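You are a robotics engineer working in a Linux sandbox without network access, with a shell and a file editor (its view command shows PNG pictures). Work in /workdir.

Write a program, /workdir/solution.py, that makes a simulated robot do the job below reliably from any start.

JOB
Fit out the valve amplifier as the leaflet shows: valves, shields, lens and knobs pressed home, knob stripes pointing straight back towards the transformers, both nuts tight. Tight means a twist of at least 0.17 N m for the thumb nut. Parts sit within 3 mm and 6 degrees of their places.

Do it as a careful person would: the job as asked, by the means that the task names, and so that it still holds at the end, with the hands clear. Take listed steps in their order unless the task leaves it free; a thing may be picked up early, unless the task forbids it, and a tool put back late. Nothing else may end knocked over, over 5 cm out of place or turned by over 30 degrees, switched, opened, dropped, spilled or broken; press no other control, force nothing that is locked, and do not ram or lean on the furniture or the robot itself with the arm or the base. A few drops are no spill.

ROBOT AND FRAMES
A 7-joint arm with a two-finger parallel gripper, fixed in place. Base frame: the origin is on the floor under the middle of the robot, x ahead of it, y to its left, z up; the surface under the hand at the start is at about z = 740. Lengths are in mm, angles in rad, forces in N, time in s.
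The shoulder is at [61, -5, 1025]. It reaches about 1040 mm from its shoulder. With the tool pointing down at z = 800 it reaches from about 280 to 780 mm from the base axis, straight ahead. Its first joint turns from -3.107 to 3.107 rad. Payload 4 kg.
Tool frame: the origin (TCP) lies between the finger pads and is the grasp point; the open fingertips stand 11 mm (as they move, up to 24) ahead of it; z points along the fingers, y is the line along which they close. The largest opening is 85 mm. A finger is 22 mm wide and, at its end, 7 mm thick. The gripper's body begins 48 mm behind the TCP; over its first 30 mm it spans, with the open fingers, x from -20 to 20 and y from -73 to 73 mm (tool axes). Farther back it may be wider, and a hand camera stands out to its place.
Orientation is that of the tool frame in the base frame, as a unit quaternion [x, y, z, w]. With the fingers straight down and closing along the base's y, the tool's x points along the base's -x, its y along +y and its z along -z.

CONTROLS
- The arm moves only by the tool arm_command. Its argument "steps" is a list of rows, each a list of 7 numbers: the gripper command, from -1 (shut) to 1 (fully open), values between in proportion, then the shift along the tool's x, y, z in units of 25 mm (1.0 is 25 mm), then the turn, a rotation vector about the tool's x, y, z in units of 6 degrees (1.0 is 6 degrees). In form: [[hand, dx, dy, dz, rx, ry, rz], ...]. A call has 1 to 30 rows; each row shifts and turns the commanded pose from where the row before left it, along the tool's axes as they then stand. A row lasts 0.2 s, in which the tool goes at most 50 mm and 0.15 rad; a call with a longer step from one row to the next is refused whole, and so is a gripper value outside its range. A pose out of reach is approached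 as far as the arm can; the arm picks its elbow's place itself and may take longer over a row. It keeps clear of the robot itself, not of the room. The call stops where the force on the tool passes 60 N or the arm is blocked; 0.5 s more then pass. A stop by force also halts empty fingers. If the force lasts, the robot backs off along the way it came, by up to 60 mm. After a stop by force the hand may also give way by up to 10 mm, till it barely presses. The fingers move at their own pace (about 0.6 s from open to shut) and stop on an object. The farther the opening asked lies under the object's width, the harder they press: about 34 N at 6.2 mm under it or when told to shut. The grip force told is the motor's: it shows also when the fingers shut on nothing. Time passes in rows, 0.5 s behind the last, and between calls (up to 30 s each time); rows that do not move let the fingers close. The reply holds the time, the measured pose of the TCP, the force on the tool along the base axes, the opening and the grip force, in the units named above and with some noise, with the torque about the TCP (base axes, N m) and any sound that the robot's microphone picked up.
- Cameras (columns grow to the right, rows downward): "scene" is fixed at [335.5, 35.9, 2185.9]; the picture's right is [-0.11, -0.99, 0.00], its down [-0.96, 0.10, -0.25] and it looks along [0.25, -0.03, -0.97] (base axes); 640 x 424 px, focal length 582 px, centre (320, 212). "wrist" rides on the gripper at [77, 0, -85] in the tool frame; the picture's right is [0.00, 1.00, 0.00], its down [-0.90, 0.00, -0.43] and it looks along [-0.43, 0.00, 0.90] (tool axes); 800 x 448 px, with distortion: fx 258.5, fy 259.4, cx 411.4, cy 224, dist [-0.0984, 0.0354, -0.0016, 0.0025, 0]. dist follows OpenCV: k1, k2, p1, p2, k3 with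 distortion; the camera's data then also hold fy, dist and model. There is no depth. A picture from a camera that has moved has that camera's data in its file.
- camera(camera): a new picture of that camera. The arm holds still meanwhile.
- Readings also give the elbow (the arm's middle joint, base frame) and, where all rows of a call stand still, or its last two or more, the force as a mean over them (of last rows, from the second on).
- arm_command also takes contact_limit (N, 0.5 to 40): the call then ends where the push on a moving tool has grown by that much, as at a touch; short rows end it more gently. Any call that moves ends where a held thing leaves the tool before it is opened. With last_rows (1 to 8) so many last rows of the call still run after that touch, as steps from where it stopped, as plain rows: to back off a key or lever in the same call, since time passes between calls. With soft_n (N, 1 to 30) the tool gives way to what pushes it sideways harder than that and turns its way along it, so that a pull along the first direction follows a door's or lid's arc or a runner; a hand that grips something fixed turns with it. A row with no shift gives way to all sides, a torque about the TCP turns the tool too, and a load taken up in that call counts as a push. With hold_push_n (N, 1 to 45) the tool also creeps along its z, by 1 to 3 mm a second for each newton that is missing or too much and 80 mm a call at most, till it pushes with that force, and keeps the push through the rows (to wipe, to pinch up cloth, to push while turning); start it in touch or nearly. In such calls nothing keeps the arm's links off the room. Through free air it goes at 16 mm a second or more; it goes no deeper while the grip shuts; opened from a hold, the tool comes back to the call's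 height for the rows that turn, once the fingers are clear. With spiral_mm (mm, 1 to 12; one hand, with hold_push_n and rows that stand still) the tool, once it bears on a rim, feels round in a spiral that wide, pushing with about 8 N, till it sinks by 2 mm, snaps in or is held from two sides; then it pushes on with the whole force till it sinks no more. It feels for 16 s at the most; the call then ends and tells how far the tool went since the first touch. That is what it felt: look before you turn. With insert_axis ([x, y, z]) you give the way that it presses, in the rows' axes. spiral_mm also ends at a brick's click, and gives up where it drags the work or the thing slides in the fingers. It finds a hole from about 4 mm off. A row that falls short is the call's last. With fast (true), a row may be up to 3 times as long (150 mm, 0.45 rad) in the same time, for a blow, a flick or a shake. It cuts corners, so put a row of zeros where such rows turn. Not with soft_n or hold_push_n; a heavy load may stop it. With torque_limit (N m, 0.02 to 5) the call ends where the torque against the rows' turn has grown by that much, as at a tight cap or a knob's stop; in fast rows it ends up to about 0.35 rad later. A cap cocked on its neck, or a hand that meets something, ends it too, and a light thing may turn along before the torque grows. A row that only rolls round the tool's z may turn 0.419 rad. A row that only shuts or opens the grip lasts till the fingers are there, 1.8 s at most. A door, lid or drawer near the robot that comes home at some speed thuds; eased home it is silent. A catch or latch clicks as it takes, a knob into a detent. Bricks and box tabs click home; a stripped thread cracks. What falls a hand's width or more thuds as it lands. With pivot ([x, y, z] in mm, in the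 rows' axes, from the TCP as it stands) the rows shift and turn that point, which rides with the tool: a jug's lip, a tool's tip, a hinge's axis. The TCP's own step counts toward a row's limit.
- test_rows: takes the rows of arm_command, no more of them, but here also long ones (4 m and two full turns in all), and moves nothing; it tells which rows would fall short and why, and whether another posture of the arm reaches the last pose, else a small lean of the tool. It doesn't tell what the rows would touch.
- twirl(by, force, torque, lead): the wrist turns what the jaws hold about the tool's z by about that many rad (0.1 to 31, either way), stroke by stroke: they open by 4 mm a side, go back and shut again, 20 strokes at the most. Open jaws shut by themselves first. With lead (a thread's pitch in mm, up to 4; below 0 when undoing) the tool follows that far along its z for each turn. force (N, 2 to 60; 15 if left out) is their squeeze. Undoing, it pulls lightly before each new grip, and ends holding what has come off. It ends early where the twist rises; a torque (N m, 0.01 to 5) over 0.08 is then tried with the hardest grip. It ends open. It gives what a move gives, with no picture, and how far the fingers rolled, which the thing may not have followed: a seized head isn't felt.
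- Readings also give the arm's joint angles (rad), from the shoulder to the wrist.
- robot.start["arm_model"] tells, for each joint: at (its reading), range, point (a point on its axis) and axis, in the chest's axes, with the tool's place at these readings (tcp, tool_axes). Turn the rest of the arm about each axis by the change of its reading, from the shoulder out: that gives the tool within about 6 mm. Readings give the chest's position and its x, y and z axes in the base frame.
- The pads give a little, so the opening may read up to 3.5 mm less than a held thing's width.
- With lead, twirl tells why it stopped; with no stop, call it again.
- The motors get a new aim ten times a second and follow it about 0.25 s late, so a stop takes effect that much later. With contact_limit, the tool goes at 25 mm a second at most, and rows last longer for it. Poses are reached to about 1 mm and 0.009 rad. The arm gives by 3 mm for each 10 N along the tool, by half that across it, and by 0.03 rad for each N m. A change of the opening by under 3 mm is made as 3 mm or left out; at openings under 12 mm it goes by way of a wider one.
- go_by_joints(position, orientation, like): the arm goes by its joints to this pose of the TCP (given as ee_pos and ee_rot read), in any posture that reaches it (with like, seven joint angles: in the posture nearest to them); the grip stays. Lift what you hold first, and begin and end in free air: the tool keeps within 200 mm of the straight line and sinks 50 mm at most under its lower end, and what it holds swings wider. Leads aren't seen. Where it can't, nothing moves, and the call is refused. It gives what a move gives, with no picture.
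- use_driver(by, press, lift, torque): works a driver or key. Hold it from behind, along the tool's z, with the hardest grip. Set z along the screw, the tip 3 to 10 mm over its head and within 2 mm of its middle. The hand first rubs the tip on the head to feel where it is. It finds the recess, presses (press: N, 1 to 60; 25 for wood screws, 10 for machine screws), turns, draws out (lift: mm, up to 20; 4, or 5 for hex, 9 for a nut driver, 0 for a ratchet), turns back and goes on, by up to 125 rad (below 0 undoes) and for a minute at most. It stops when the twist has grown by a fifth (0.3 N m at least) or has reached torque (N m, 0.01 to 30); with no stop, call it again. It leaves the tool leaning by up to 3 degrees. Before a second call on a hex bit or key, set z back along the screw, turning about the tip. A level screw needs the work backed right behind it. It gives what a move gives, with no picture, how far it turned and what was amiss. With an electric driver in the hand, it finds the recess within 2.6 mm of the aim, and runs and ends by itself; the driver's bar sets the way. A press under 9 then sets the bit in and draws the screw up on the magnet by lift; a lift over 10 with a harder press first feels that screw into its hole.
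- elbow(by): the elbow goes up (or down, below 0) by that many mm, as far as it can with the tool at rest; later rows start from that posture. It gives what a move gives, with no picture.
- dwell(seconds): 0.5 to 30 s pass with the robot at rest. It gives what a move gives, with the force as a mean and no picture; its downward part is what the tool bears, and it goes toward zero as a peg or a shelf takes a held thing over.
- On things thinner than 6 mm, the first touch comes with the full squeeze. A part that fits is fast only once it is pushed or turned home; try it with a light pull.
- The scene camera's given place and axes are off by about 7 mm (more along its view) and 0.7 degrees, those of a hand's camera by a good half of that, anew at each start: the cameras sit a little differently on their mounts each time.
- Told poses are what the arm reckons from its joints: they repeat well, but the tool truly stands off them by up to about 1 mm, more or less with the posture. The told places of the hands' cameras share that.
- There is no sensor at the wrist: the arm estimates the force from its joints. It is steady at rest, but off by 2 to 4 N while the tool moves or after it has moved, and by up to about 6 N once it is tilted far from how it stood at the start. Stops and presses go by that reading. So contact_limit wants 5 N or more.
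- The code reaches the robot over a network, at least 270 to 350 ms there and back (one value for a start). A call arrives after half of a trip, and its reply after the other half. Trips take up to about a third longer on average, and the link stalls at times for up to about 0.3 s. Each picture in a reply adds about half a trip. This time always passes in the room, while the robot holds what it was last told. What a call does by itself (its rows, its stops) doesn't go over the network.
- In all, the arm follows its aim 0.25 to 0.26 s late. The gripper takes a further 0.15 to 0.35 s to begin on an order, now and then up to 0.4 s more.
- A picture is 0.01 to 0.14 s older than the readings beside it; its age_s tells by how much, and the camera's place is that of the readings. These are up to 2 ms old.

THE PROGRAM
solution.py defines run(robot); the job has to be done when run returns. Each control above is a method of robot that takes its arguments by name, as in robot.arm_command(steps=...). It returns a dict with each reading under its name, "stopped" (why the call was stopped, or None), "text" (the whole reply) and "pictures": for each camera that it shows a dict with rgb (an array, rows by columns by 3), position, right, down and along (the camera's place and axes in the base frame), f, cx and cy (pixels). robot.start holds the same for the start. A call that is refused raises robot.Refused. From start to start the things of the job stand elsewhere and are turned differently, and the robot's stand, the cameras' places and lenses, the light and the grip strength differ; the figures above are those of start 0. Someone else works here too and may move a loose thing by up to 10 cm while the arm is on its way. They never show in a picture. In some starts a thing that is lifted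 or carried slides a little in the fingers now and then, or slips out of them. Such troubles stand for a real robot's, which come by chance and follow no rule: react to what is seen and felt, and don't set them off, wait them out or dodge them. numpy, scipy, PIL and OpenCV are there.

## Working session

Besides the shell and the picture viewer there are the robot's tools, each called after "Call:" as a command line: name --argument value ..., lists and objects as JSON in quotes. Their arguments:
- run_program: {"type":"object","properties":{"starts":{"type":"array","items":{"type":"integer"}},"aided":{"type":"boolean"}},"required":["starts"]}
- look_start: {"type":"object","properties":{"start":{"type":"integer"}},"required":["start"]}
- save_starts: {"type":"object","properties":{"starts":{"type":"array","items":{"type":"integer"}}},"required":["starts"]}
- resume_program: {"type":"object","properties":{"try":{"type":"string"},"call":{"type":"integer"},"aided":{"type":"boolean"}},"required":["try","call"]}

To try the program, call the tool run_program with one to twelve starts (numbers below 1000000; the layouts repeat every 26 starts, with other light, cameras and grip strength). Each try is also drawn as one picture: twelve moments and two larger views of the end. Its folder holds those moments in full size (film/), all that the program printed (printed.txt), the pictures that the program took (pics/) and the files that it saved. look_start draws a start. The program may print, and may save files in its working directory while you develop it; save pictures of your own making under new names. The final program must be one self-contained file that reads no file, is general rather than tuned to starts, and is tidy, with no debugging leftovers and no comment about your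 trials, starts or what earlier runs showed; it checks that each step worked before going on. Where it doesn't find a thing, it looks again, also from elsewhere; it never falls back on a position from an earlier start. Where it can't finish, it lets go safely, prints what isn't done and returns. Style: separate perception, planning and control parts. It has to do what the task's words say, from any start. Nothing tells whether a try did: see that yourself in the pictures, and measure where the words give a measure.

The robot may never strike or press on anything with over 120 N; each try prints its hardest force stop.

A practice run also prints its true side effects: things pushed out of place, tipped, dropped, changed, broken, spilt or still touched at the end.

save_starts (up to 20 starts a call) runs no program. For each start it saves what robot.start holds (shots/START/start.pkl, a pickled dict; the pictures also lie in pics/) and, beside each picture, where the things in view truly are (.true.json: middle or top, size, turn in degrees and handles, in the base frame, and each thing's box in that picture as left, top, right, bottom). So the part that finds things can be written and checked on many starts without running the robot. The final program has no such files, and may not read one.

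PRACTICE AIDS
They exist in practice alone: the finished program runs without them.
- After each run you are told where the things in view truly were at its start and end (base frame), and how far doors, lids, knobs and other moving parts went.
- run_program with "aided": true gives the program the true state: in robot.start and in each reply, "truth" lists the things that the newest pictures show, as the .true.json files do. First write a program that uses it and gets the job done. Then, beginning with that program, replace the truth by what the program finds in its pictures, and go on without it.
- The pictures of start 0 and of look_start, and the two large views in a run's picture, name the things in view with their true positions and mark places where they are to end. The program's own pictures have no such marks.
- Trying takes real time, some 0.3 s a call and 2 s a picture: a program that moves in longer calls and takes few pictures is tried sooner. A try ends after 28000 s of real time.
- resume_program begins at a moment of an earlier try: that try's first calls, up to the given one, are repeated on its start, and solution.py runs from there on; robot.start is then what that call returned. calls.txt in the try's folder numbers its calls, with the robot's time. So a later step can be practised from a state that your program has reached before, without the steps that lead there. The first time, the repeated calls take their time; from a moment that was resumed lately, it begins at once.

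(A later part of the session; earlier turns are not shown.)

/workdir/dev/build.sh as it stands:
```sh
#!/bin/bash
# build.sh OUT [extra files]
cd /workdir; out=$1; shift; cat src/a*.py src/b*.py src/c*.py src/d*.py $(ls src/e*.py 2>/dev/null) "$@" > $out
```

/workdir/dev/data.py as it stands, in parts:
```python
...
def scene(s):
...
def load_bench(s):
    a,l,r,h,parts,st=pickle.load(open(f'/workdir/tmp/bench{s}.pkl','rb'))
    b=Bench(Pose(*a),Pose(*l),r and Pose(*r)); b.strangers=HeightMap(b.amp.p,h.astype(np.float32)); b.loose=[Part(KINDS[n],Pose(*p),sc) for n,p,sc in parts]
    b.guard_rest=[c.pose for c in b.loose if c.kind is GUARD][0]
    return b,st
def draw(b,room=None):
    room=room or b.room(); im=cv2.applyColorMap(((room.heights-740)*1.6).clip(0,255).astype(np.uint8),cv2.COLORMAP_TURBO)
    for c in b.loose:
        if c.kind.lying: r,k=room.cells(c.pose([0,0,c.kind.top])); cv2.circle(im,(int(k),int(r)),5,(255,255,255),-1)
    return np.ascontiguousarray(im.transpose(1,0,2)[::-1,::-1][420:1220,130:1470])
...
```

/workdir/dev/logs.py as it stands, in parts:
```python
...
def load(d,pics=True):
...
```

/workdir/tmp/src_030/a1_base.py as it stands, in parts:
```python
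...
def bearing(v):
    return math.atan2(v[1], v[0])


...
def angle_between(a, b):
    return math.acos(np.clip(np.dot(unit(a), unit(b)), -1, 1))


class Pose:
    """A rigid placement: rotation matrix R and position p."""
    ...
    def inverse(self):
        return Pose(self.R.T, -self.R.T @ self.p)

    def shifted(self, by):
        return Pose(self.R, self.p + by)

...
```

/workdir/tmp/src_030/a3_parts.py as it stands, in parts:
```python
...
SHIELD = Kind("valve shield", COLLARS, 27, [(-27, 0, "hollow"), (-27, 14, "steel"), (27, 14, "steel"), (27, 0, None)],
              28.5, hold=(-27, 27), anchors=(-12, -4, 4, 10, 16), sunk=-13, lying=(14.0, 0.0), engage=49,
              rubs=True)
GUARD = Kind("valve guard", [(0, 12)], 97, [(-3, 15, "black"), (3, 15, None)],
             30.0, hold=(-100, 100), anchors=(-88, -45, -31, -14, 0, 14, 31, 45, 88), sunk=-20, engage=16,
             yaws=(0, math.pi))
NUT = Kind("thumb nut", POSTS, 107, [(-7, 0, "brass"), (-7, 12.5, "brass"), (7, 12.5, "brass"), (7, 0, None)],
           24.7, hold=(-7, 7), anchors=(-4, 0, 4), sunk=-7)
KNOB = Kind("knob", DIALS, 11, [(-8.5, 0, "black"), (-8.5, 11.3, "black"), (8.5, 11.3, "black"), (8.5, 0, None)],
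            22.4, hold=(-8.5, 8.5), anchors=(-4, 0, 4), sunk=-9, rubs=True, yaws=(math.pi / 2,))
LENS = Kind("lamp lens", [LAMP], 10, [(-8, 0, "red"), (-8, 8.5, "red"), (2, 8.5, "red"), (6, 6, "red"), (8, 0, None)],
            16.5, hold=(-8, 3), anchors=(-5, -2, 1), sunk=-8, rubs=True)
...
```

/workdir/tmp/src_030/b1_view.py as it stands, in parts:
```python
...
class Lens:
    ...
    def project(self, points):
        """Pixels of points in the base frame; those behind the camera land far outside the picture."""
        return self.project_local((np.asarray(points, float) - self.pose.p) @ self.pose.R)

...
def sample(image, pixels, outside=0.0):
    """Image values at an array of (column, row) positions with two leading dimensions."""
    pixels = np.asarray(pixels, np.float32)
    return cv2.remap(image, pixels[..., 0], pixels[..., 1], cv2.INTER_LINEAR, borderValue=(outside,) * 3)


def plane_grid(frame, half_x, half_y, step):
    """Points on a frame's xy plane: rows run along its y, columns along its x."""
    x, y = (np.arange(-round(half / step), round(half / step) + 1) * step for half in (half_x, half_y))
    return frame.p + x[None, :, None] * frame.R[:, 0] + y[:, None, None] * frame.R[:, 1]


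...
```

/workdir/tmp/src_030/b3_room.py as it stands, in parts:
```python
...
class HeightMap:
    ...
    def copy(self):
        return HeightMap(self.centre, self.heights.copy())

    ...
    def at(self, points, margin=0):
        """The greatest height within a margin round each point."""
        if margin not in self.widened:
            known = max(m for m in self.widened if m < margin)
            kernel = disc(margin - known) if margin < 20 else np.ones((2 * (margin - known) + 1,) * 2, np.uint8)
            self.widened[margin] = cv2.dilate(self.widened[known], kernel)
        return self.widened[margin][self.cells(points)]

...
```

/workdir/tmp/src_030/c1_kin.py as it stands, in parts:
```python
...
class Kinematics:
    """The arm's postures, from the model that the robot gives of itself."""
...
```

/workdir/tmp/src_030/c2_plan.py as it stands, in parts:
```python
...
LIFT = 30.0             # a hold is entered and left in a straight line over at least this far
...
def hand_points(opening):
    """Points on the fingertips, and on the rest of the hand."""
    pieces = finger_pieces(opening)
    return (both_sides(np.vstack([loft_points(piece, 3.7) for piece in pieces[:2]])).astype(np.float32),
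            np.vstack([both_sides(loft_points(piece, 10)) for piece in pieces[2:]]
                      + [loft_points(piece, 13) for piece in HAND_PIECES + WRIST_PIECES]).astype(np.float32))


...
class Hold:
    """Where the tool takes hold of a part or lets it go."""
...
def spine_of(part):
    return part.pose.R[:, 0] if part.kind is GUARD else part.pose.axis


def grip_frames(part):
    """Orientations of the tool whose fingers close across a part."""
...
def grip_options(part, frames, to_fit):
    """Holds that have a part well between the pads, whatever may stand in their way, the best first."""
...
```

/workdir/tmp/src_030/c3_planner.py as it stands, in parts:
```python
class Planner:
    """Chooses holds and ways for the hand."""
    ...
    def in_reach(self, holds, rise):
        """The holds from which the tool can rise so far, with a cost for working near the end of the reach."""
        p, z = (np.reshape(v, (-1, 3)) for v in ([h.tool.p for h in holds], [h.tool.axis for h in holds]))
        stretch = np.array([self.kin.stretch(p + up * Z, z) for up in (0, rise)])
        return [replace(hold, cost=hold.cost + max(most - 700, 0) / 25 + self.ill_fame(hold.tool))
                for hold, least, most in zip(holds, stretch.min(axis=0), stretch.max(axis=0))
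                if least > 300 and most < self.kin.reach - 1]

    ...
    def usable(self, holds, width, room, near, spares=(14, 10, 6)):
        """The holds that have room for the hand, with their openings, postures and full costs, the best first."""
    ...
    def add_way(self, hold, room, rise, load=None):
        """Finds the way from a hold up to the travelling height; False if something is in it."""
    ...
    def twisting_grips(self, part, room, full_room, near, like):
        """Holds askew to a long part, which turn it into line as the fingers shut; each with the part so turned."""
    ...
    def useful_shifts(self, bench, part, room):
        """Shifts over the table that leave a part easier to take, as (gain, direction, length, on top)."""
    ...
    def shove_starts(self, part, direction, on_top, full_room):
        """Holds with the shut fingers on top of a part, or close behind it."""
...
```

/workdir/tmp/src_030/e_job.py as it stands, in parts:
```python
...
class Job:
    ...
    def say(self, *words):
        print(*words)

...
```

Call:
run_program --starts '[3,4,6,9,11,12,14]' --aided true

```text
start 3: the program ran to its end; ended at 988 s after 402 calls; force stops 0; side effects: none; picture: runs/031_start3/film.png
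truly, at the start (base frame, mm): valve amplifier middle [675.0, -60.0, 821.0], turned -90.0 degrees; valve guard middle [778.0, -416.0, 757.0], turned -92.0 degrees; small valve middle [533.0, 168.0, 750.0], turned 11.0 degrees; small valve middle [618.0, 392.0, 750.0], turned -129.0 degrees; small valve middle [742.0, 312.0, 750.0], turned 143.0 degrees; output valve middle [834.0, 396.0, 755.0], turned 115.0 degrees; output valve middle [776.0, 181.0, 755.0], turned -96.0 degrees; rectifier valve middle [451.0, 279.0, 758.0], turned 25.0 degrees; valve shield middle [786.0, 274.0, 754.0], turned -40.0 degrees; valve shield middle [448.0, 92.0, 754.0], turned -114.0 degrees; valve shield middle [463.0, 24.0, 754.0], turned 16.0 degrees; amplifier knob middle [493.0, -151.0, 748.0], turned -172.0 degrees; amplifier knob middle [606.0, -313.0, 748.0], turned -117.0 degrees; amplifier knob middle [666.0, -374.0, 748.0], turned -171.0 degrees; amplifier knob middle [686.0, -443.0, 748.0], turned -86.0 degrees; lamp lens middle [609.0, -497.0, 748.0], turned 84.0 degrees
truly, at the end (base frame, mm): valve amplifier middle [675.0, -60.0, 821.0], turned -90.0 degrees; valve guard middle [717.0, -383.0, 743.0], turned -107.0 degrees; small valve middle [483.0, 163.0, 750.0], turned 134.0 degrees; small valve middle [595.0, 439.0, 750.0], turned 161.0 degrees; small valve middle [665.0, 379.0, 750.0], turned -33.0 degrees; output valve middle [829.0, 393.0, 755.0], turned 114.0 degrees; output valve middle [789.0, 273.0, 755.0], turned -88.0 degrees; rectifier valve middle [451.0, 279.0, 758.0], turned 25.0 degrees; valve shield middle [740.0, 365.0, 754.0], turned -136.0 degrees; valve shield middle [448.0, 92.0, 754.0], turned -114.0 degrees; valve shield middle [453.0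, 19.0, 754.0], turned 106.0 degrees; amplifier knob middle [486.0, -163.0, 748.0], turned -162.0 degrees; amplifier knob middle [603.0, -311.0, 748.0], turned -113.0 degrees; amplifier knob middle [666.0, -374.0, 748.0], turned -171.0 degrees; amplifier knob middle [671.0, -441.0, 748.0], turned -89.0 degrees; lamp lens middle [568.0, -463.0, 748.0], turned 104.0 degrees

start 4: the program ran to its end; ended at 1191 s after 486 calls; force stops 0; side effects: amp nut1 was dropped, not set down; amp nut0 was dropped, not set down; picture: runs/031_start4/film.png
truly, at the start (base frame, mm): valve amplifier middle [675.0, -60.0, 821.0], turned -90.0 degrees; valve guard middle [784.0, -393.0, 757.0], turned -81.0 degrees; small valve middle [531.0, 179.0, 750.0], turned -32.0 degrees; small valve middle [387.0, 235.0, 750.0], turned 99.0 degrees; small valve middle [692.0, 191.0, 750.0], turned -27.0 degrees; output valve middle [400.0, 173.0, 755.0], turned -13.0 degrees; output valve middle [466.0, -31.0, 755.0], turned 25.0 degrees; rectifier valve middle [849.0, 244.0, 758.0], turned 32.0 degrees; valve shield middle [748.0, 255.0, 754.0], turned -172.0 degrees; valve shield middle [872.0, 403.0, 754.0], turned 139.0 degrees; valve shield middle [477.0, 103.0, 754.0], turned 2.0 degrees; amplifier knob middle [559.0, -255.0, 748.0], turned 18.0 degrees; amplifier knob middle [673.0, -338.0, 748.0], turned -160.0 degrees; amplifier knob middle [611.0, -395.0, 748.0], turned -77.0 degrees; amplifier knob middle [452.0, -509.0, 748.0], turned -76.0 degrees; lamp lens middle [548.0, -359.0, 748.0], turned -131.0 degrees
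truly, at the end (base frame, mm): valve amplifier middle [675.0, -60.0, 821.0], turned -90.0 degrees; valve guard middle [787.0, -399.0, 748.0], turned -40.0 degrees; small valve middle [529.0, 180.0, 750.0], turned 145.0 degrees; small valve middle [366.0, 359.0, 750.0], turned 100.0 degrees; small valve middle [753.0, 373.0, 750.0], turned -29.0 degrees; output valve middle [409.0, 189.0, 755.0], turned -19.0 degrees; output valve middle [464.0, -30.0, 755.0], turned 29.0 degrees; rectifier valve middle [867.0, 256.0, 758.0], turned -146.0 degrees; valve shield middle [698.0, 251.0, 764.0], turned -146.0 degrees; valve shield middle [965.0, 382.0, 754.0], turned 89.0 degrees; valve shield middle [277.0, 91.0, 754.0], turned 75.0 degrees; amplifier knob middle [557.0, -254.0, 748.0], turned 21.0 degrees; amplifier knob middle [673.0, -338.0, 748.0], turned -160.0 degrees; amplifier knob middle [587.0, -376.0, 748.0], turned -101.0 degrees; amplifier knob middle [465.0, -456.0, 748.0], turned -99.0 degrees; lamp lens middle [548.0, -360.0, 748.0], turned -132.0 degrees

start 6: the program ran to its end; ended at 887 s after 373 calls; force stops 0; side effects: none; picture: runs/031_start6/film.png
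truly, at the start (base frame, mm): valve amplifier middle [625.0, -60.0, 821.0], turned -90.0 degrees; valve guard middle [663.0, -413.0, 757.0], turned -82.0 degrees; small valve middle [765.0, 317.0, 750.0], turned -15.0 degrees; small valve middle [478.0, 36.0, 750.0], turned -144.0 degrees; small valve middle [664.0, 359.0, 750.0], turned -57.0 degrees; output valve middle [488.0, 388.0, 755.0], turned -8.0 degrees; output valve middle [658.0, 166.0, 755.0], turned 20.0 degrees; rectifier valve middle [636.0, 279.0, 758.0], turned 5.0 degrees; valve shield middle [351.0, 193.0, 754.0], turned -42.0 degrees; valve shield middle [806.0, 201.0, 754.0], turned -70.0 degrees; valve shield middle [381.0, 55.0, 754.0], turned 150.0 degrees; amplifier knob middle [529.0, -261.0, 748.0], turned -59.0 degrees; amplifier knob middle [484.0, -333.0, 748.0], turned -177.0 degrees; amplifier knob middle [410.0, -358.0, 748.0], turned -133.0 degrees; amplifier knob middle [546.0, -354.0, 748.0], turned 171.0 degrees; lamp lens middle [463.0, -397.0, 748.0], turned 63.0 degrees
truly, at the end (base frame, mm): valve amplifier middle [625.0, -60.0, 821.0], turned -90.0 degrees; valve guard middle [621.0, -386.0, 743.0], turned -100.0 degrees; small valve middle [765.0, 317.0, 750.0], turned -15.0 degrees; small valve middle [475.0, 18.0, 750.0], turned 31.0 degrees; small valve middle [663.0, 351.0, 750.0], turned 127.0 degrees; output valve middle [480.0, 396.0, 756.0], turned -11.0 degrees; output valve middle [656.0, 173.0, 755.0], turned 22.0 degrees; rectifier valve middle [541.0, 393.0, 758.0], turned -80.0 degrees; valve shield middle [326.0, 227.0, 754.0], turned 42.0 degrees; valve shield middle [950.0, 450.0, 754.0], turned 40.0 degrees; valve shield middle [383.0, 14.0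, 754.0], turned -123.0 degrees; amplifier knob middle [530.0, -261.0, 748.0], turned -59.0 degrees; amplifier knob middle [484.0, -333.0, 748.0], turned -177.0 degrees; amplifier knob middle [410.0, -358.0, 748.0], turned -133.0 degrees; amplifier knob middle [547.0, -354.0, 748.0], turned 166.0 degrees; lamp lens middle [466.0, -399.0, 748.0], turned 62.0 degrees

start 9: the program ran to its end; ended at 1017 s after 428 calls; force stops 0; side effects: amp nut0 was dropped, not set down; amp valve5 was dropped, not set down; amp nut1 was dropped, not set down; amp guard was dropped, not set down; picture: runs/031_start9/film.png
truly, at the start (base frame, mm): valve amplifier middle [675.0, -10.0, 821.0], turned -90.0 degrees; valve guard middle [734.0, -377.0, 757.0], turned -113.0 degrees; small valve middle [583.0, 430.0, 750.0], turned 101.0 degrees; small valve middle [499.0, 120.0, 750.0], turned 140.0 degrees; small valve middle [479.0, -53.0, 750.0], turned -178.0 degrees; output valve middle [843.0, 338.0, 755.0], turned 86.0 degrees; output valve middle [714.0, 200.0, 755.0], turned 36.0 degrees; rectifier valve middle [440.0, 42.0, 758.0], turned 84.0 degrees; valve shield middle [424.0, 177.0, 754.0], turned 51.0 degrees; valve shield middle [882.0, 247.0, 754.0], turned -133.0 degrees; valve shield middle [788.0, 404.0, 754.0], turned -21.0 degrees; amplifier knob middle [524.0, -224.0, 748.0], turned -81.0 degrees; amplifier knob middle [518.0, -306.0, 748.0], turned -171.0 degrees; amplifier knob middle [529.0, -348.0, 748.0], turned -97.0 degrees; amplifier knob middle [625.0, -448.0, 748.0], turned 40.0 degrees; lamp lens middle [559.0, -422.0, 748.0], turned 176.0 degrees
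truly, at the end (base frame, mm): valve amplifier middle [675.0, -10.0, 821.0], turned -90.0 degrees; valve guard middle [706.0, -366.0, 743.0], turned -114.0 degrees; small valve middle [573.0, 424.0, 750.0], turned 103.0 degrees; small valve middle [515.0, 93.0, 750.0], turned 178.0 degrees; output valve middle [843.0, 338.0, 755.0], turned 86.0 degrees; output valve middle [704.0, 250.0, 755.0], turned 7.0 degrees; valve shield middle [191.0, 4.0, 60.0], turned -57.0 degrees; valve shield middle [663.0, 430.0, 754.0], turned -154.0 degrees; amplifier knob middle [525.0, -225.0, 748.0], turned -76.0 degrees; amplifier knob middle [518.0, -306.0, 748.0], turned -171.0 degrees; amplifier knob middle [529.0, -348.0, 748.0], turned -97.0 degrees; amplifier knob middle [593.0, -424.0, 748.0], turned 32.0 degrees; lamp lens middle [556.0, -418.0, 748.0], turned 175.0 degrees; thumb nut middle [474.0, -105.0, 747.0], turned 102.0 degrees; thumb nut middle [626.0, -261.0, 747.0], turned 71.0 degrees; guard rest middle [744.0, -382.0, 747.0], turned -114.0 degrees

start 11: the program ran to its end; ended at 1018 s after 421 calls; force stops 0; side effects: none; picture: runs/031_start11/film.png
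truly, at the start (base frame, mm): valve amplifier middle [625.0, -260.0, 821.0], turned -90.0 degrees; valve guard middle [719.0, -603.0, 757.0], turned -71.0 degrees; small valve middle [689.0, 145.0, 750.0], turned 125.0 degrees; small valve middle [596.0, 166.0, 750.0], turned -159.0 degrees; small valve middle [610.0, 218.0, 750.0], turned -166.0 degrees; output valve middle [474.0, 56.0, 755.0], turned 6.0 degrees; output valve middle [667.0, 200.0, 755.0], turned 57.0 degrees; rectifier valve middle [383.0, 85.0, 758.0], turned 139.0 degrees; valve shield middle [767.0, 51.0, 754.0], turned -19.0 degrees; valve shield middle [763.0, 177.0, 754.0], turned 122.0 degrees; valve shield middle [455.0, -114.0, 754.0], turned -55.0 degrees; amplifier knob middle [577.0, -509.0, 748.0], turned -43.0 degrees; amplifier knob middle [520.0, -551.0, 748.0], turned -125.0 degrees; amplifier knob middle [484.0, -637.0, 748.0], turned 61.0 degrees; amplifier knob middle [492.0, -720.0, 748.0], turned -37.0 degrees; lamp lens middle [570.0, -654.0, 748.0], turned 36.0 degrees
truly, at the end (base frame, mm): valve amplifier middle [625.0, -260.0, 821.0], turned -90.0 degrees; valve guard middle [715.0, -600.0, 757.0], turned -70.0 degrees; small valve middle [689.0, 145.0, 750.0], turned 125.0 degrees; small valve middle [649.0, 142.0, 750.0], turned 22.0 degrees; output valve middle [477.0, 79.0, 755.0], turned 18.0 degrees; output valve middle [680.0, 241.0, 755.0], turned -128.0 degrees; rectifier valve middle [242.0, 178.0, 758.0], turned -12.0 degrees; valve shield middle [728.0, -51.0, 754.0], turned -110.0 degrees; valve shield middle [778.0, -8.0, 754.0], turned 59.0 degrees; valve shield middle [305.0, 34.0, 754.0], turned 134.0 degrees; amplifier knob middle [576.0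, -508.0, 748.0], turned -43.0 degrees; amplifier knob middle [525.0, -553.0, 748.0], turned -128.0 degrees; amplifier knob middle [484.0, -637.0, 748.0], turned 61.0 degrees; amplifier knob middle [492.0, -716.0, 751.0], turned -54.0 degrees; lamp lens middle [548.0, -661.0, 748.0], turned -65.0 degrees; thumb nut middle [428.0, -269.0, 747.0], turned 63.0 degrees

start 12: the program ran to its end; ended at 1083 s after 437 calls; force stops 0; side effects: none; picture: runs/031_start12/film.png
truly, at the start (base frame, mm): valve amplifier middle [470.0, -484.0, 821.0], turned -135.0 degrees; valve guard middle [288.0, -810.0, 757.0], turned -118.0 degrees; small valve middle [772.0, -120.0, 750.0], turned -98.0 degrees; small valve middle [827.0, -221.0, 750.0], turned 130.0 degrees; output valve middle [433.0, -92.0, 755.0], turned 151.0 degrees; output valve middle [366.0, -190.0, 755.0], turned 111.0 degrees; rectifier valve middle [691.0, -376.0, 758.0], turned 106.0 degrees; valve shield middle [836.0, -378.0, 754.0], turned 79.0 degrees; valve shield middle [444.0, -248.0, 754.0], turned -49.0 degrees; valve shield middle [403.0, -306.0, 754.0], turned -93.0 degrees; amplifier knob middle [298.0, -304.0, 748.0], turned 74.0 degrees; amplifier knob middle [243.0, -448.0, 748.0], turned -170.0 degrees; amplifier knob middle [215.0, -561.0, 748.0], turned 50.0 degrees; amplifier knob middle [131.0, -752.0, 748.0], turned -155.0 degrees; lamp lens middle [142.0, -649.0, 748.0], turned 147.0 degrees; thumb nut middle [290.0, -391.0, 747.0], turned -24.0 degrees
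truly, at the end (base frame, mm): valve amplifier middle [470.0, -484.0, 821.0], turned -135.0 degrees; valve guard middle [262.0, -780.0, 743.0], turned -113.0 degrees; small valve middle [638.0, -125.0, 750.0], turned -76.0 degrees; small valve middle [772.0, -120.0, 750.0], turned -98.0 degrees; small valve middle [825.0, -223.0, 750.0], turned 131.0 degrees; output valve middle [428.0, -104.0, 755.0], turned 147.0 degrees; rectifier valve middle [691.0, -376.0, 758.0], turned 106.0 degrees; valve shield middle [316.0, -259.0, 754.0], turned -151.0 degrees; amplifier knob middle [299.0, -307.0, 748.0], turned 73.0 degrees; amplifier knob middle [252.0, -386.0, 748.0], turned -167.0 degrees; amplifier knob middle [215.0, -563.0, 748.0], turned 59.0 degrees; amplifier knob middle [132.0, -752.0, 748.0], turned -153.0 degrees; lamp lens middle [145.0, -652.0, 748.0], turned 134.0 degrees; thumb nut middle [290.0, -390.0, 747.0], turned -10.0 degrees; thumb nut middle [129.0, -481.0, 747.0], turned -67.0 degrees; guard rest middle [302.0, -816.0, 747.0], turned -117.0 degrees

start 14: the program ran to its end; ended at 934 s after 401 calls; force stops 0; side effects: amp nut1 was dropped, not set down; amp guard was dropped, not set down; amp valve5 was dropped, not set down; picture: runs/031_start14/film.png
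truly, at the start (base frame, mm): valve amplifier middle [675.0, -10.0, 821.0], turned -90.0 degrees; valve guard middle [736.0, -338.0, 757.0], turned -107.0 degrees; small valve middle [593.0, 443.0, 750.0], turned -28.0 degrees; small valve middle [527.0, 348.0, 750.0], turned -165.0 degrees; small valve middle [824.0, 280.0, 750.0], turned -77.0 degrees; output valve middle [782.0, 210.0, 755.0], turned 116.0 degrees; output valve middle [479.0, 45.0, 755.0], turned -129.0 degrees; rectifier valve middle [419.0, 227.0, 758.0], turned 117.0 degrees; valve shield middle [777.0, 331.0, 754.0], turned 178.0 degrees; valve shield middle [713.0, 309.0, 754.0], turned 139.0 degrees; valve shield middle [484.0, 330.0, 754.0], turned 148.0 degrees; amplifier knob middle [521.0, -230.0, 748.0], turned 74.0 degrees; amplifier knob middle [626.0, -310.0, 748.0], turned 136.0 degrees; amplifier knob middle [559.0, -276.0, 748.0], turned -96.0 degrees; amplifier knob middle [645.0, -471.0, 748.0], turned 39.0 degrees; lamp lens middle [465.0, -396.0, 748.0], turned 0.0 degrees
truly, at the end (base frame, mm): valve amplifier middle [675.0, -10.0, 821.0], turned -90.0 degrees; valve guard middle [650.0, -311.0, 743.0], turned -93.0 degrees; small valve middle [593.0, 443.0, 750.0], turned -28.0 degrees; small valve middle [481.0, 426.0, 750.0], turned 35.0 degrees; small valve middle [777.0, 297.0, 750.0], turned -112.0 degrees; output valve middle [768.0, 236.0, 755.0], turned -63.0 degrees; output valve middle [495.0, 67.0, 755.0], turned 55.0 degrees; rectifier valve middle [486.0, 374.0, 758.0], turned 108.0 degrees; valve shield middle [864.0, 339.0, 754.0], turned -101.0 degrees; valve shield middle [716.0, 256.0, 754.0], turned -141.0 degrees; valve shield middle [694.0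, 236.0, 754.0], turned 38.0 degrees; amplifier knob middle [509.0, -218.0, 748.0], turned 78.0 degrees; amplifier knob middle [607.0, -291.0, 748.0], turned 154.0 degrees; amplifier knob middle [559.0, -276.0, 748.0], turned -96.0 degrees; amplifier knob middle [616.0, -451.0, 748.0], turned 35.0 degrees; lamp lens middle [465.0, -392.0, 748.0], turned -14.0 degrees
```

```bash
cd /workdir; cat > tmp/d1.py <<'E'
import sys,glob,re; sys.path.insert(0,'.')
from dev.data import *
import collections
res=collections.defaultdict(list)
for d in sorted(glob.glob('runs/031_start*')):
    L=load(d); R={n:(name,a,r) for n,name,a,r in L}
    for l in open(d+'/say.txt'):
        m=re.match(r'(\d+) drop ([a-z ]+) \[(.*)\] (\d+) (\d+) (\w+)',l)
        if not m: continue
        n=int(m[1]); p=np.array(m[3].split(),float); name={'knob':'amplifier knob'}.get(m[2],m[2])
        get=lambda rng:[t for c in rng if c in R and isinstance(R[c][2],dict) and R[c][0]=='camera' for t in R[c][2].get('truth',[]) if t['name']==name]
        before={tuple(t['centre']) for t in get(range(0,n))}
        new=[t for t in get(range(n,n+12)) if tuple(t['centre']) not in before]
        same=[t for t in get(range(n,n+12)) if np.linalg.norm(t['centre']-p)<4]
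        t=(new or same or [None])[0]
        res[m[2]].append((int(m[4]),f"{m[4]}:"+('?'+d[-2:] if t is None else f"{np.linalg.norm((t['centre']-p)[:2]):.0f}"+(f"(z{t['centre'][2]:.0f} t{t['tilt']} s{d[14:]} n{n})" if abs(t['centre'][2]-p[2])>1.5 or (t['tilt']>10 and not NAMES[name].lying) else ''))))
for k,v in res.items(): print(k,len(v),' '.join(x for _,x in sorted(v)))
E
python tmp/d1.py
```

```text
knob 30 1:2 2:1 2:2 2:4 2:4 3:1 3:1 3:1 3:1 3:32 3:4(z751 t87 s11 n231) 4:14 5:1 5:18 6:1 6:17 6:2 6:3 6:57 6:64 7:2 8:26 8:4 9:0 9:2 10:1 10:1 10:2 10:33 11:40
thumb nut 22 1:1 1:3 1:?11 1:?t6 2:?11 3:0 3:?11 3:?12 3:?t3 4:?11 4:?14 5:?t4 6:?t4 7:?t4 7:?t4 8:1 8:1 8:?12 9:?14 9:?t3 9:?t3 10:2
lamp lens 21 1:1(z748 t180 s11 n413) 2:1 2:1 2:1 2:3 3:2 4:1 4:27(z748 t180 s11 n249) 5:1 5:2 5:2 7:1 7:1 7:5 8:4 10:0 10:1 10:15 10:2 10:27 10:38
valve shield 27 1:23 1:42 1:9 2:129 2:39 2:59 2:59 3:83 4:112 5:126 5:140 5:140 5:155 5:49 5:56 6:199 6:34 7:1 7:134(z60 t90 s9 n366) 7:271 7:38 8:1 8:286 8:88 9:75(z764 t116 s4 n442) 10:132 10:55
valve guard 14 1:5(z743 t0 s12 n411) 2:19(z748 t0 s4 n460) 3:17(z752 t4 s4 n205) 4:2 4:39(z743 t180 s3 n376) 5:8 6:2 6:43(z743 t0 s9 n174) 8:33(z757 t180 s3 n156) 8:90(z743 t0 s14 n166) 9:?14 10:37(z743 t0 s12 n193) 10:55(z743 t0 s6 n347) 11:16(z743 t0 s9 n402)
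small valve 14 1:29 3:14 3:2 3:51 3:91 4:20 4:32 5:52 5:56 5:9 7:4 9:191 9:3 10:52
output valve 12 2:5 2:5 3:26 3:31 4:14 4:43 5:8 6:19 6:22 6:4 7:94 8:51
rectifier valve 5 5:141 5:150 5:170 6:22 8:26
```

```bash
cd /workdir; cat tmp/dry.sh; cat tmp/q3.py | head -30; python - <<'E'
import sys; sys.path.insert(0,'.')
from dev.data import *
ims=[]
for s in (16,21):
    b,st=load_bench(s); ims.append(cv2.resize(draw(b),None,fx=.6,fy=.6))
    kin=Kinematics(st); print(s,b.amp.p.round(),b.leaflet.p.round(),round(math.degrees(bearing(b.leaflet.R[:,0]))),kin.shoulder.round(),kin.reach,kin.hand)
    for c in b.loose:
        if c.kind is (GUARD if s==16 else SHIELD): print(c.kind.name,c.pose.p.round(),round(math.degrees(bearing(spine_of(c)))),round(math.degrees(bearing(c.pose.p-kin.shoulder))),np.linalg.norm((c.pose.p-kin.shoulder)[:2]).round(), b.leaflet.inverse()(c.pose.p).round())
cv2.imwrite('tmp/v.png',np.vstack(ims))
E
```

```text
cd /workdir; dev/build.sh lib.py && export OMP_NUM_THREADS=1 OPENBLAS_NUM_THREADS=1 && (timeout 570 python tmp/p1.py 0 1 2 3 4 5 6 7 8 9 10 11 12 > tmp/o1.txt 2>&1 & timeout 570 python tmp/p1.py 13 14 15 16 18 19 20 21 22 23 24 25 > tmp/o2.txt 2>&1; wait; cat tmp/o1.txt tmp/o2.txt)
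import sys; sys.path.insert(0,'.')
from dev.data import *
PL={OUTPUT:RINGS,RECTIFIER:RINGS,SMALL:COLLARS,SHIELD:COLLARS,KNOB:DIALS,NUT:POSTS,LENS:[LAMP],GUARD:[(0,12)]}
for d in sys.argv[1:]:
    L=load(d,False); last=L[0][3]; print(d)
    A=[t for t in L[0][3]['truth'] if t['name']=='valve amplifier'][0]; amp=Pose(turn(Z,math.radians(A['yaw'])),[*A['centre'][:2],792])
    for i,(n,name,a,r) in enumerate(L):
        if not isinstance(r,dict): continue
        if 'ee_pos' in r: last=r
        if name=='camera' and i+2<len(L) and L[i+1][2].get('contact_limit')==6:
            T=Pose(Rotation.from_quat(last['ee_rot']).as_matrix(),last['ee_pos'])
            c=[t for t in r['truth'] if t['name'] in NAMES]
            t=min(c,key=lambda t:np.linalg.norm(T.inverse()(t['centre'])-[0,0,20])); k=NAMES[t['name']]
            off=min((np.array(t['centre'])-amp([*p,k.seat+k.rise]) for p in PL[k]),key=np.linalg.norm)
            h=unit(T.axis*[1,1,0]); res=[]
            for j in range(i+2,min(i+5,len(L))):
                if 'spiral_mm' not in L[j][2]: break
                tx=L[j][3]['text']; res.append(('SNAP' if 'snap' in tx else '')+''.join(l[:60] for l in tx.split('\n') if 'went since' in l).replace('the tool went since the first touch:','').replace(' ','')[:18]+('S' if 'sank' in tx else 'L' if 'slid' in tx else '?'))
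            print(n,t['name'][:6],'off(al,lat,z)',np.round([off@h,off@np.cross(Z,h),off[2]],1),'tilt',t['tilt'],'yaw-h',round(math.degrees(wrap(math.radians(t['yaw']-90)-bearing(h)))),'slant',round(math.degrees(angle_between(T.axis,-Z))),'load',T.inverse()(t['centre']).round(0),*res)
16 [ 626. -360.  792.] [ 782. -357.  850.] -90 [  60.   -0. 1025.] 729.1059699275295 309.5003299878513
valve guard [ 695. -688.  757.] 64 -47 936.0 [330. -88. -93.]
21 [725.  -9. 792.] [880. -12. 850.] -90 [  60.   -0. 1025.] 729.0894655110642 309.4999924809067
valve shield [973. 241. 754.] -25 15 944.0 [-252.   94.  -96.]
valve shield [534. 191. 754.] 27 22 511.0 [-204. -344.  -96.]
valve shield [911. 347. 754.] -145 22 919.0 [-359.   33.  -96.]
```

View /workdir/tmp/v.png

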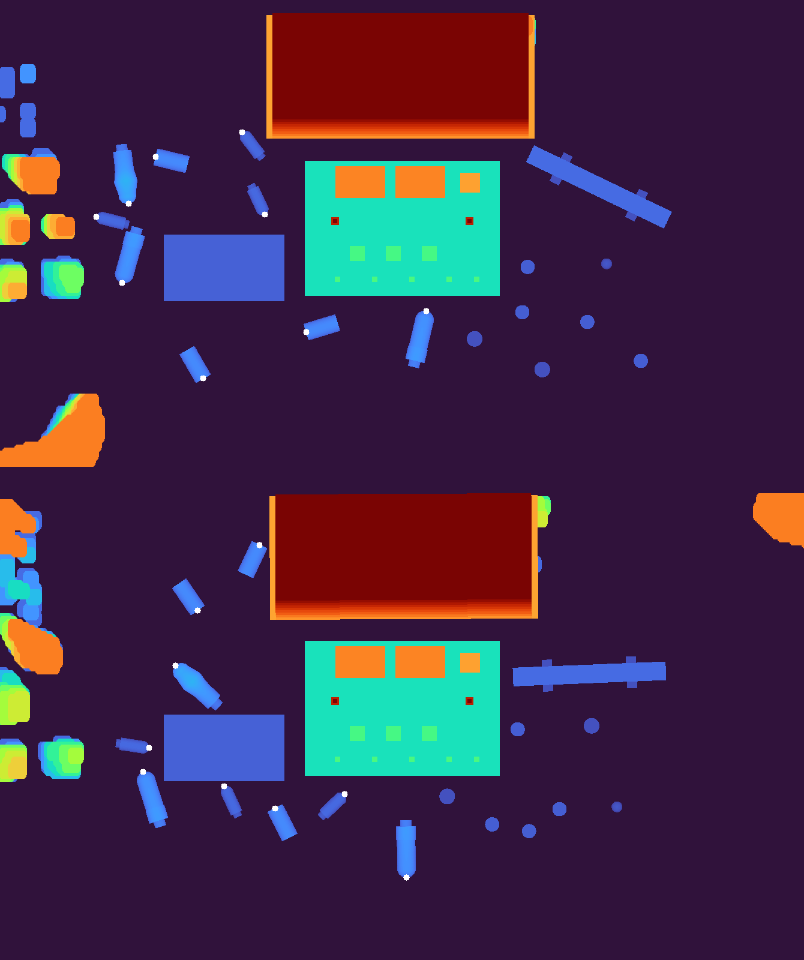

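```bash
cd /workdir; python - <<'E'
import sys; sys.path.insert(0,'.')
from dev.data import *
ims=[]
for s,p in ((21,[973,241,754]),(16,[695,-688,757])):
    V,amp,parts,T,st=scene(s); p=np.array(p,float)
    print([ (t['name'],t['centre'],t.get('size'),t['yaw']) for t in T if t['name'] not in NAMES][:8])
    vs=sorted([v for v in V if sample(v.clear,v.lens.project(p[None,None]))[0,0]>0],key=lambda v:np.linalg.norm(v.lens.pose.p-p))[:3]
    for v in vs:
        u=v.lens.project(p); r=60 if s==21 else 120
        ims.append(cv2.resize(cv2.getRectSubPix(v.rgb,(2*r,2*r),tuple(map(float,u))),(400,400),interpolation=cv2.INTER_CUBIC)[:,:,::-1])
cv2.imwrite('tmp/v.png',np.vstack([np.hstack(ims[:3]),np.hstack(ims[3:])]))
E
```

```text
[('valve amplifier', [725.0, -10.0, 821.0], [324.0, 224.0, 162.0], -90.0)]
[('valve amplifier', [625.0, -360.0, 821.0], [324.0, 224.0, 162.0], -90.0)]
```

View /workdir/tmp/v.png

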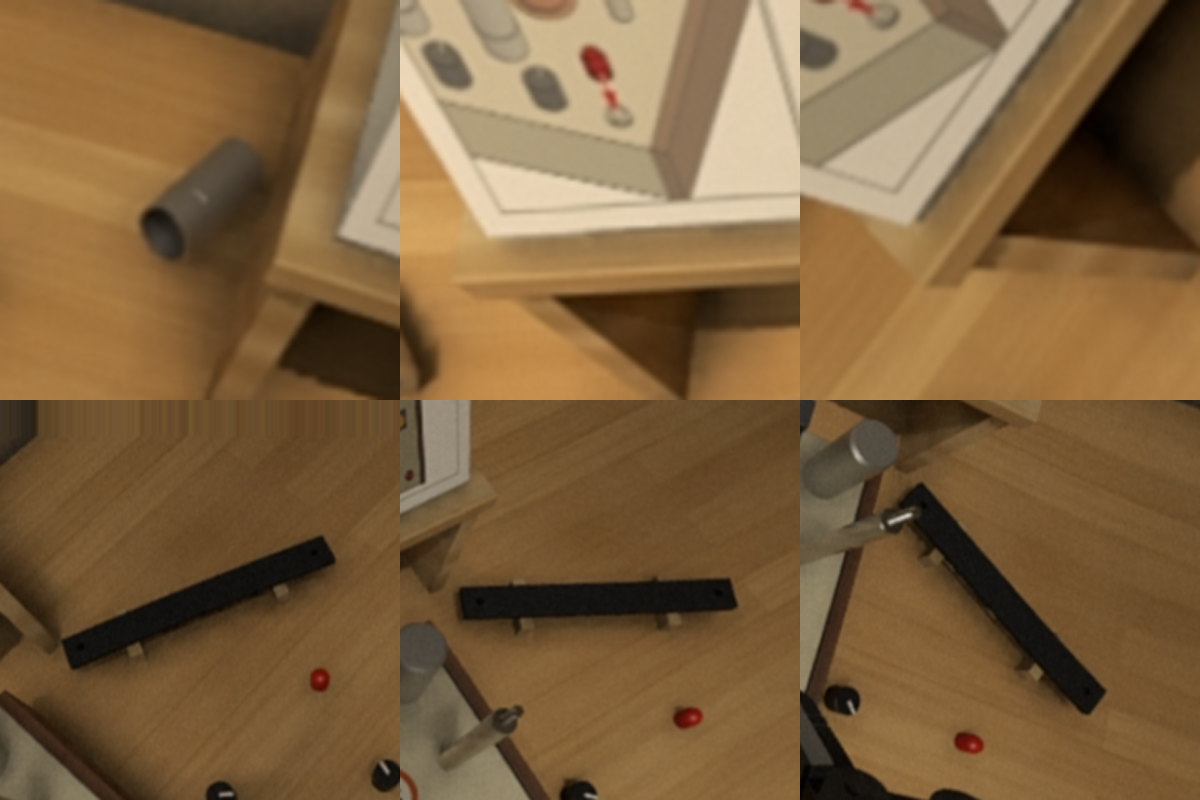

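```bash
cd /workdir; cat > tmp/h1.py <<'E'
import sys; sys.path.insert(0,'.')
from dev.data import *
def desc(h,part):
    t=h.tool; return f"c{h.cost:.1f} op{h.opening:.0f} head {math.degrees(bearing(t.axis)):.0f} pitch {math.degrees(angle_between(t.axis,-Z)):.0f} line {math.degrees(math.asin(t.R[2,1])):.0f} camup {t.R[2,0]>0} at {(t([0,0,20])-part.pose.p)@spine_of(part):.0f}"
b,st=load_bench(16); P=Planner(Kinematics(st)); near=np.array(st['joint angles'])
g=[c for c in b.loose if c.kind is GUARD][0]
b.loose=[c for c in b.loose if c.kind in (GUARD,NUT,KNOB,LENS)]
room=b.room(without=[g])
for h,t in itertools.islice(sorted(P.twisting_grips(g,room,b.room(),near,None),key=lambda x:x[0].cost),8): print(desc(h,t),P.add_way(h,room,LIFT))
b,st=load_bench(21); P=Planner(Kinematics(st)); near=np.array(st['joint angles'])
g=[c for c in b.loose if c.kind is SHIELD and c.pose.p[0]>950][0]; b.loose=[g]
room=b.room(without=[g])
opts=P.in_reach(grip_options(g,list(grip_frames(g)),False),LIFT); print(len(opts))
for h in sorted(opts,key=lambda h:h.cost)[:10]: 
    tips,rest=hand_points(35); f=lambda pts,m:(h.tool(pts)[:,2]-room.at(h.tool(pts),m)).min().round()
    print(desc(h,g),[f(tips,2),f(rest,0),f(rest,4),f(rest,8)])
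for h,t in itertools.islice(sorted(P.twisting_grips(g,room,b.room(),near,None),key=lambda x:x[0].cost),8): print(desc(h,t),P.add_way(h,room,LIFT))
print([(round(a,2),round(math.degrees(bearing(d))),l,o) for a,d,l,o in P.useful_shifts(b,g,room)])
E
python tmp/h1.py; python - <<'E'
import sys,glob; sys.path.insert(0,'/workdir')
from dev.data import *
for d in sorted(glob.glob('/workdir/runs/031*')):
    s=[]
    for n,name,a,r in load(d):
        if isinstance(r,dict):
            for t in r.get('truth') or []:
                if 'rest' in t['name'] and (not s or s[-1][1:]!=(t['centre'],t['yaw'])): s.append((n,t['centre'],t['yaw'])); sz=t['size']
    print(d[-2:],s,sz)
E
```

```text
c6.5 op73 head -62 pitch 40 line -14 camup True at 36 True
c6.5 op73 head -62 pitch 40 line -14 camup True at 39 True
c6.6 op77 head -64 pitch 45 line -7 camup True at -7 True
c6.7 op73 head -62 pitch 40 line -14 camup True at 30 True
c6.8 op73 head -62 pitch 40 line -14 camup True at 28 True
c6.8 op45 head -57 pitch 33 line -14 camup True at 80 True
c6.8 op73 head -62 pitch 40 line -14 camup True at 22 True
c6.8 op73 head -62 pitch 40 line -14 camup True at 25 True
46
c5.5 op0 head -17 pitch 61 line -14 camup True at -15 [np.float64(2.0), np.float64(-73.0), np.float64(-84.0), np.float64(-126.0)]
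c5.6 op0 head -17 pitch 61 line -14 camup True at -4 [np.float64(-95.0), np.float64(-102.0), np.float64(-142.0), np.float64(-147.0)]
c5.6 op0 head -17 pitch 61 line -14 camup True at -7 [np.float64(-93.0), np.float64(-82.0), np.float64(-137.0), np.float64(-143.0)]
c5.6 op0 head -17 pitch 61 line -14 camup True at -11 [np.float64(2.0), np.float64(-80.0), np.float64(-126.0), np.float64(-136.0)]
c5.6 op0 head -17 pitch 61 line -14 camup True at -8 [np.float64(2.0), np.float64(-80.0), np.float64(-132.0), np.float64(-142.0)]
c5.6 op0 head -15 pitch 54 line -14 camup True at -16 [np.float64(3.0), np.float64(-76.0), np.float64(-124.0), np.float64(-135.0)]
c5.6 op0 head -15 pitch 54 line -14 camup True at -11 [np.float64(3.0), np.float64(-97.0), np.float64(-135.0), np.float64(-140.0)]
c5.6 op0 head -20 pitch 68 line -14 camup True at -11 [np.float64(2.0), np.float64(-76.0), np.float64(-85.0), np.float64(-125.0)]
c5.6 op0 head -17 pitch 61 line -14 camup True at 4 [np.float64(-100.0), np.float64(-147.0), np.float64(-153.0), np.float64(-161.0)]
c5.6 op0 head -17 pitch 61 line -14 camup True at 1 [np.float64(-98.0), np.float64(-143.0), np.float64(-148.0), np.float64(-156.0)]
[(np.float64(2.54), 170, np.float64(150.0), False), (np.float64(0.84), 170, np.float64(50.0), False), (np.float64(0.4), 170, np.float64(40.0), True), (np.float64(1.31), -175, np.float64(150.0), False), (np.float64(0.11), -175, np.float64(50.0), False), (np.float64(0.17), 20, np.float64(45.0), False), (np.float64(0.17), 20, np.float64(45.0), False), (np.float64(0.03), 20, np.float64(15.0), True), (np.float64(0.48), 35, np.float64(50.0), False), (np.float64(0.48), 35, np.float64(50.0), False), (np.float64(0.12), 35, np.float64(15.0), True), (np.float64(1.21), 50, np.float64(70.0), False), (np.float64(1.03), 50, np.float64(50.0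), False), (np.float64(0.29), 50, np.float64(15.0), True), (np.float64(2.5), 65, np.float64(80.0), False), (np.float64(1.87), 65, np.float64(50.0), False), (np.float64(0.54), 65, np.float64(15.0), True), (np.float64(2.09), 80, np.float64(80.0), False), (np.float64(1.53), 80, np.float64(50.0), False), (np.float64(0.44), 80, np.float64(15.0), True), (np.float64(1.57), 95, np.float64(80.0), False), (np.float64(1.15), 95, np.float64(50.0), False), (np.float64(0.32), 95, np.float64(15.0), True), (np.float64(1.42), 110, np.float64(85.0), False), (np.float64(0.98), 110, np.float64(50.0), False), (np.float64(0.26), 110, np.float64(15.0), True), (np.float64(1.85), 125, np.float64(110.0), False), (np.float64(1.16), 125, np.float64(50.0), False), (np.float64(0.29), 125, np.float64(15.0), True), (np.float64(3.06), 140, np.float64(150.0), False), (np.float64(1.56), 140, np.float64(50.0), False), (np.float64(0.81), 140, np.float64(40.0), True), (np.float64(4.45), 155, np.float64(150.0), False), (np.float64(1.93), 155, np.float64(50.0), False), (np.float64(1.0), 155, np.float64(40.0), True)]Traceback (most recent call last):
  File "<stdin>", line 9, in <module>
NameError: name 'sz' is not defined. Did you mean: 's'?
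```

```bash
cd /workdir; cat > tmp/h2.py <<'E'
import sys; sys.path.insert(0,'.')
from dev.data import *
def desc(h,part):
    t=h.tool; return f"c{h.cost:.1f} op{h.opening:.0f} head {math.degrees(bearing(t.axis)):.0f} pitch {math.degrees(angle_between(t.axis,-Z)):.0f} line {math.degrees(math.asin(t.R[2,1])):.0f} x_z {t.R[2,0]:.2f} at {(t([0,0,20])-part.pose.p)@spine_of(part):.0f}"
b,st=load_bench(21); P=Planner(Kinematics(st)); near=np.array(st['joint angles'])
g=[c for c in b.loose if c.kind is SHIELD and c.pose.p[0]>950][0]; b.loose=[g]
room=b.room(without=[g]); d=-g.pose.axis
for a in (0,-10,-18):
    starts=[Hold(h.tool.shifted(g.pose.axis*a),h.cost) for h in P.shove_starts(g,d,True,b.room())]
    r=P.in_reach(starts,LIFT); u=P.usable(r,0,room,near,spares=(0,0))
    print(a,len(starts),len(r),len(u))
    for h in u[:6]: print('  ',desc(h,g),P.add_way(h,b.room(),LIFT))
    tips,rest=hand_points(0)
    sc=[]
    for h in r:
        m=[m for m in (0,2,4,6,8) if (h.tool(rest)[:,2]-room.at(h.tool(rest),m)).min()>4]
        if m: sc.append((max(m),desc(h,g)))
    print(sorted(sc)[-5:])
E
python tmp/h2.py; grep -h -o '"name": "[a-z ]*"' shots/21/pics/*.true.json | sort | uniq -c; python - <<'E'
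import json,glob
for f in glob.glob('/workdir/shots/21/pics/*scene*.true.json'):
    d=json.load(open(f)); d=d if isinstance(d,list) else d.get('things',d)
    for t in d:
        if t['name'] not in ('small valve','output valve','amplifier knob'): print(t)
E
```

```text
0 792 48 0
[]
-10 792 48 0
[]
-18 792 64 0
[(2, 'c1.1 op0 head -7 pitch 60 line 60 x_z -0.00 at -18'), (4, 'c1.1 op0 head -7 pitch 60 line -60 x_z 0.00 at -18')]
      8 "name": "amplifier knob"
      2 "name": "lamp lens"
      4 "name": "output valve"
      2 "name": "rectifier valve"
      6 "name": "small valve"
      2 "name": "valve amplifier"
      2 "name": "valve guard"
      6 "name": "valve shield"
{'name': 'valve amplifier', 'centre': [725.0, -10.0, 821.0], 'size': [324.0, 224.0, 162.0], 'yaw': -90.0, 'tilt': 0, 'foot_top_z': [740.0, 902.0], 'box': [267, 124, 409, 229]}
{'name': 'valve guard', 'centre': [783.0, -322.0, 757.0], 'size': [254.0, 30.0, 6.0], 'yaw': -88.0, 'tilt': 0, 'foot_top_z': [754.0, 760.0], 'box': [409, 142, 513, 162]}
{'name': 'rectifier valve', 'centre': [762.0, 333.0, 758.0], 'size': [39.0, 38.0, 99.0], 'yaw': 137.0, 'tilt': 85, 'foot_top_z': [735.0, 781.0], 'box': [177, 156, 213, 187]}
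{'name': 'valve shield', 'centre': [534.0, 189.0, 754.0], 'size': [28.0, 28.0, 54.0], 'yaw': -153.0, 'tilt': 90, 'foot_top_z': [740.0, 768.0], 'box': [244, 249, 265, 275]}
{'name': 'valve shield', 'centre': [974.0, 239.0, 754.0], 'size': [28.0, 28.0, 54.0], 'yaw': -26.0, 'tilt': 90, 'foot_top_z': [740.0, 768.0], 'box': [224, 81, 237, 104]}
{'name': 'valve shield', 'centre': [910.0, 344.0, 754.0], 'size': [28.0, 28.0, 54.0], 'yaw': -147.0, 'tilt': 90, 'foot_top_z': [740.0, 768.0], 'box': [181, 105, 202, 128]}
{'name': 'lamp lens', 'centre': [561.0, -367.0, 748.0], 'size': [17.0, 17.0, 16.0], 'yaw': 173.0, 'tilt': 0, 'foot_top_z': [740.0, 756.0], 'box': [486, 236, 494, 244]}
```

```bash
cd /workdir; python - <<'E'
import sys; sys.path.insert(0,'.')
from dev.data import *
V,amp,parts,T,st=scene(21); b,_=load_bench(21); ims=[]
p=b.leaflet([-215,20,0])
vs=sorted([v for v in V if sample(v.clear,v.lens.project(p[None,None]))[0,0]>0],key=lambda v:np.linalg.norm(v.lens.pose.p-p))[:3]
for z in (-110,0):
  for v in vs:
    g=plane_grid(b.leaflet@Pose(np.eye(3),[-215,40,z]),80,80,.4)
    im=sample(v.rgb,v.lens.project(g))[::-1,:,::-1].copy()
    im=cv2.convertScaleAbs(im,alpha=1.3)
    for x in (-223,-210,-200): u=int((x+295)/.4); im[::6,u]=(255,255,0)
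    u=int((120-0)/.4); im[u,::6]=(255,255,0)
    ims.append(im[:400,:400])
print([b.leaflet.inverse()(v.lens.pose.p).round() for v in vs])
cv2.imwrite('tmp/v.png',np.vstack([np.hstack(ims[:3]),np.hstack(ims[3:])]))
E
```

```text
[array([-263., -204.,  231.]), array([  -4., -161.,  232.]), array([ -43., -250.,  214.])]
```

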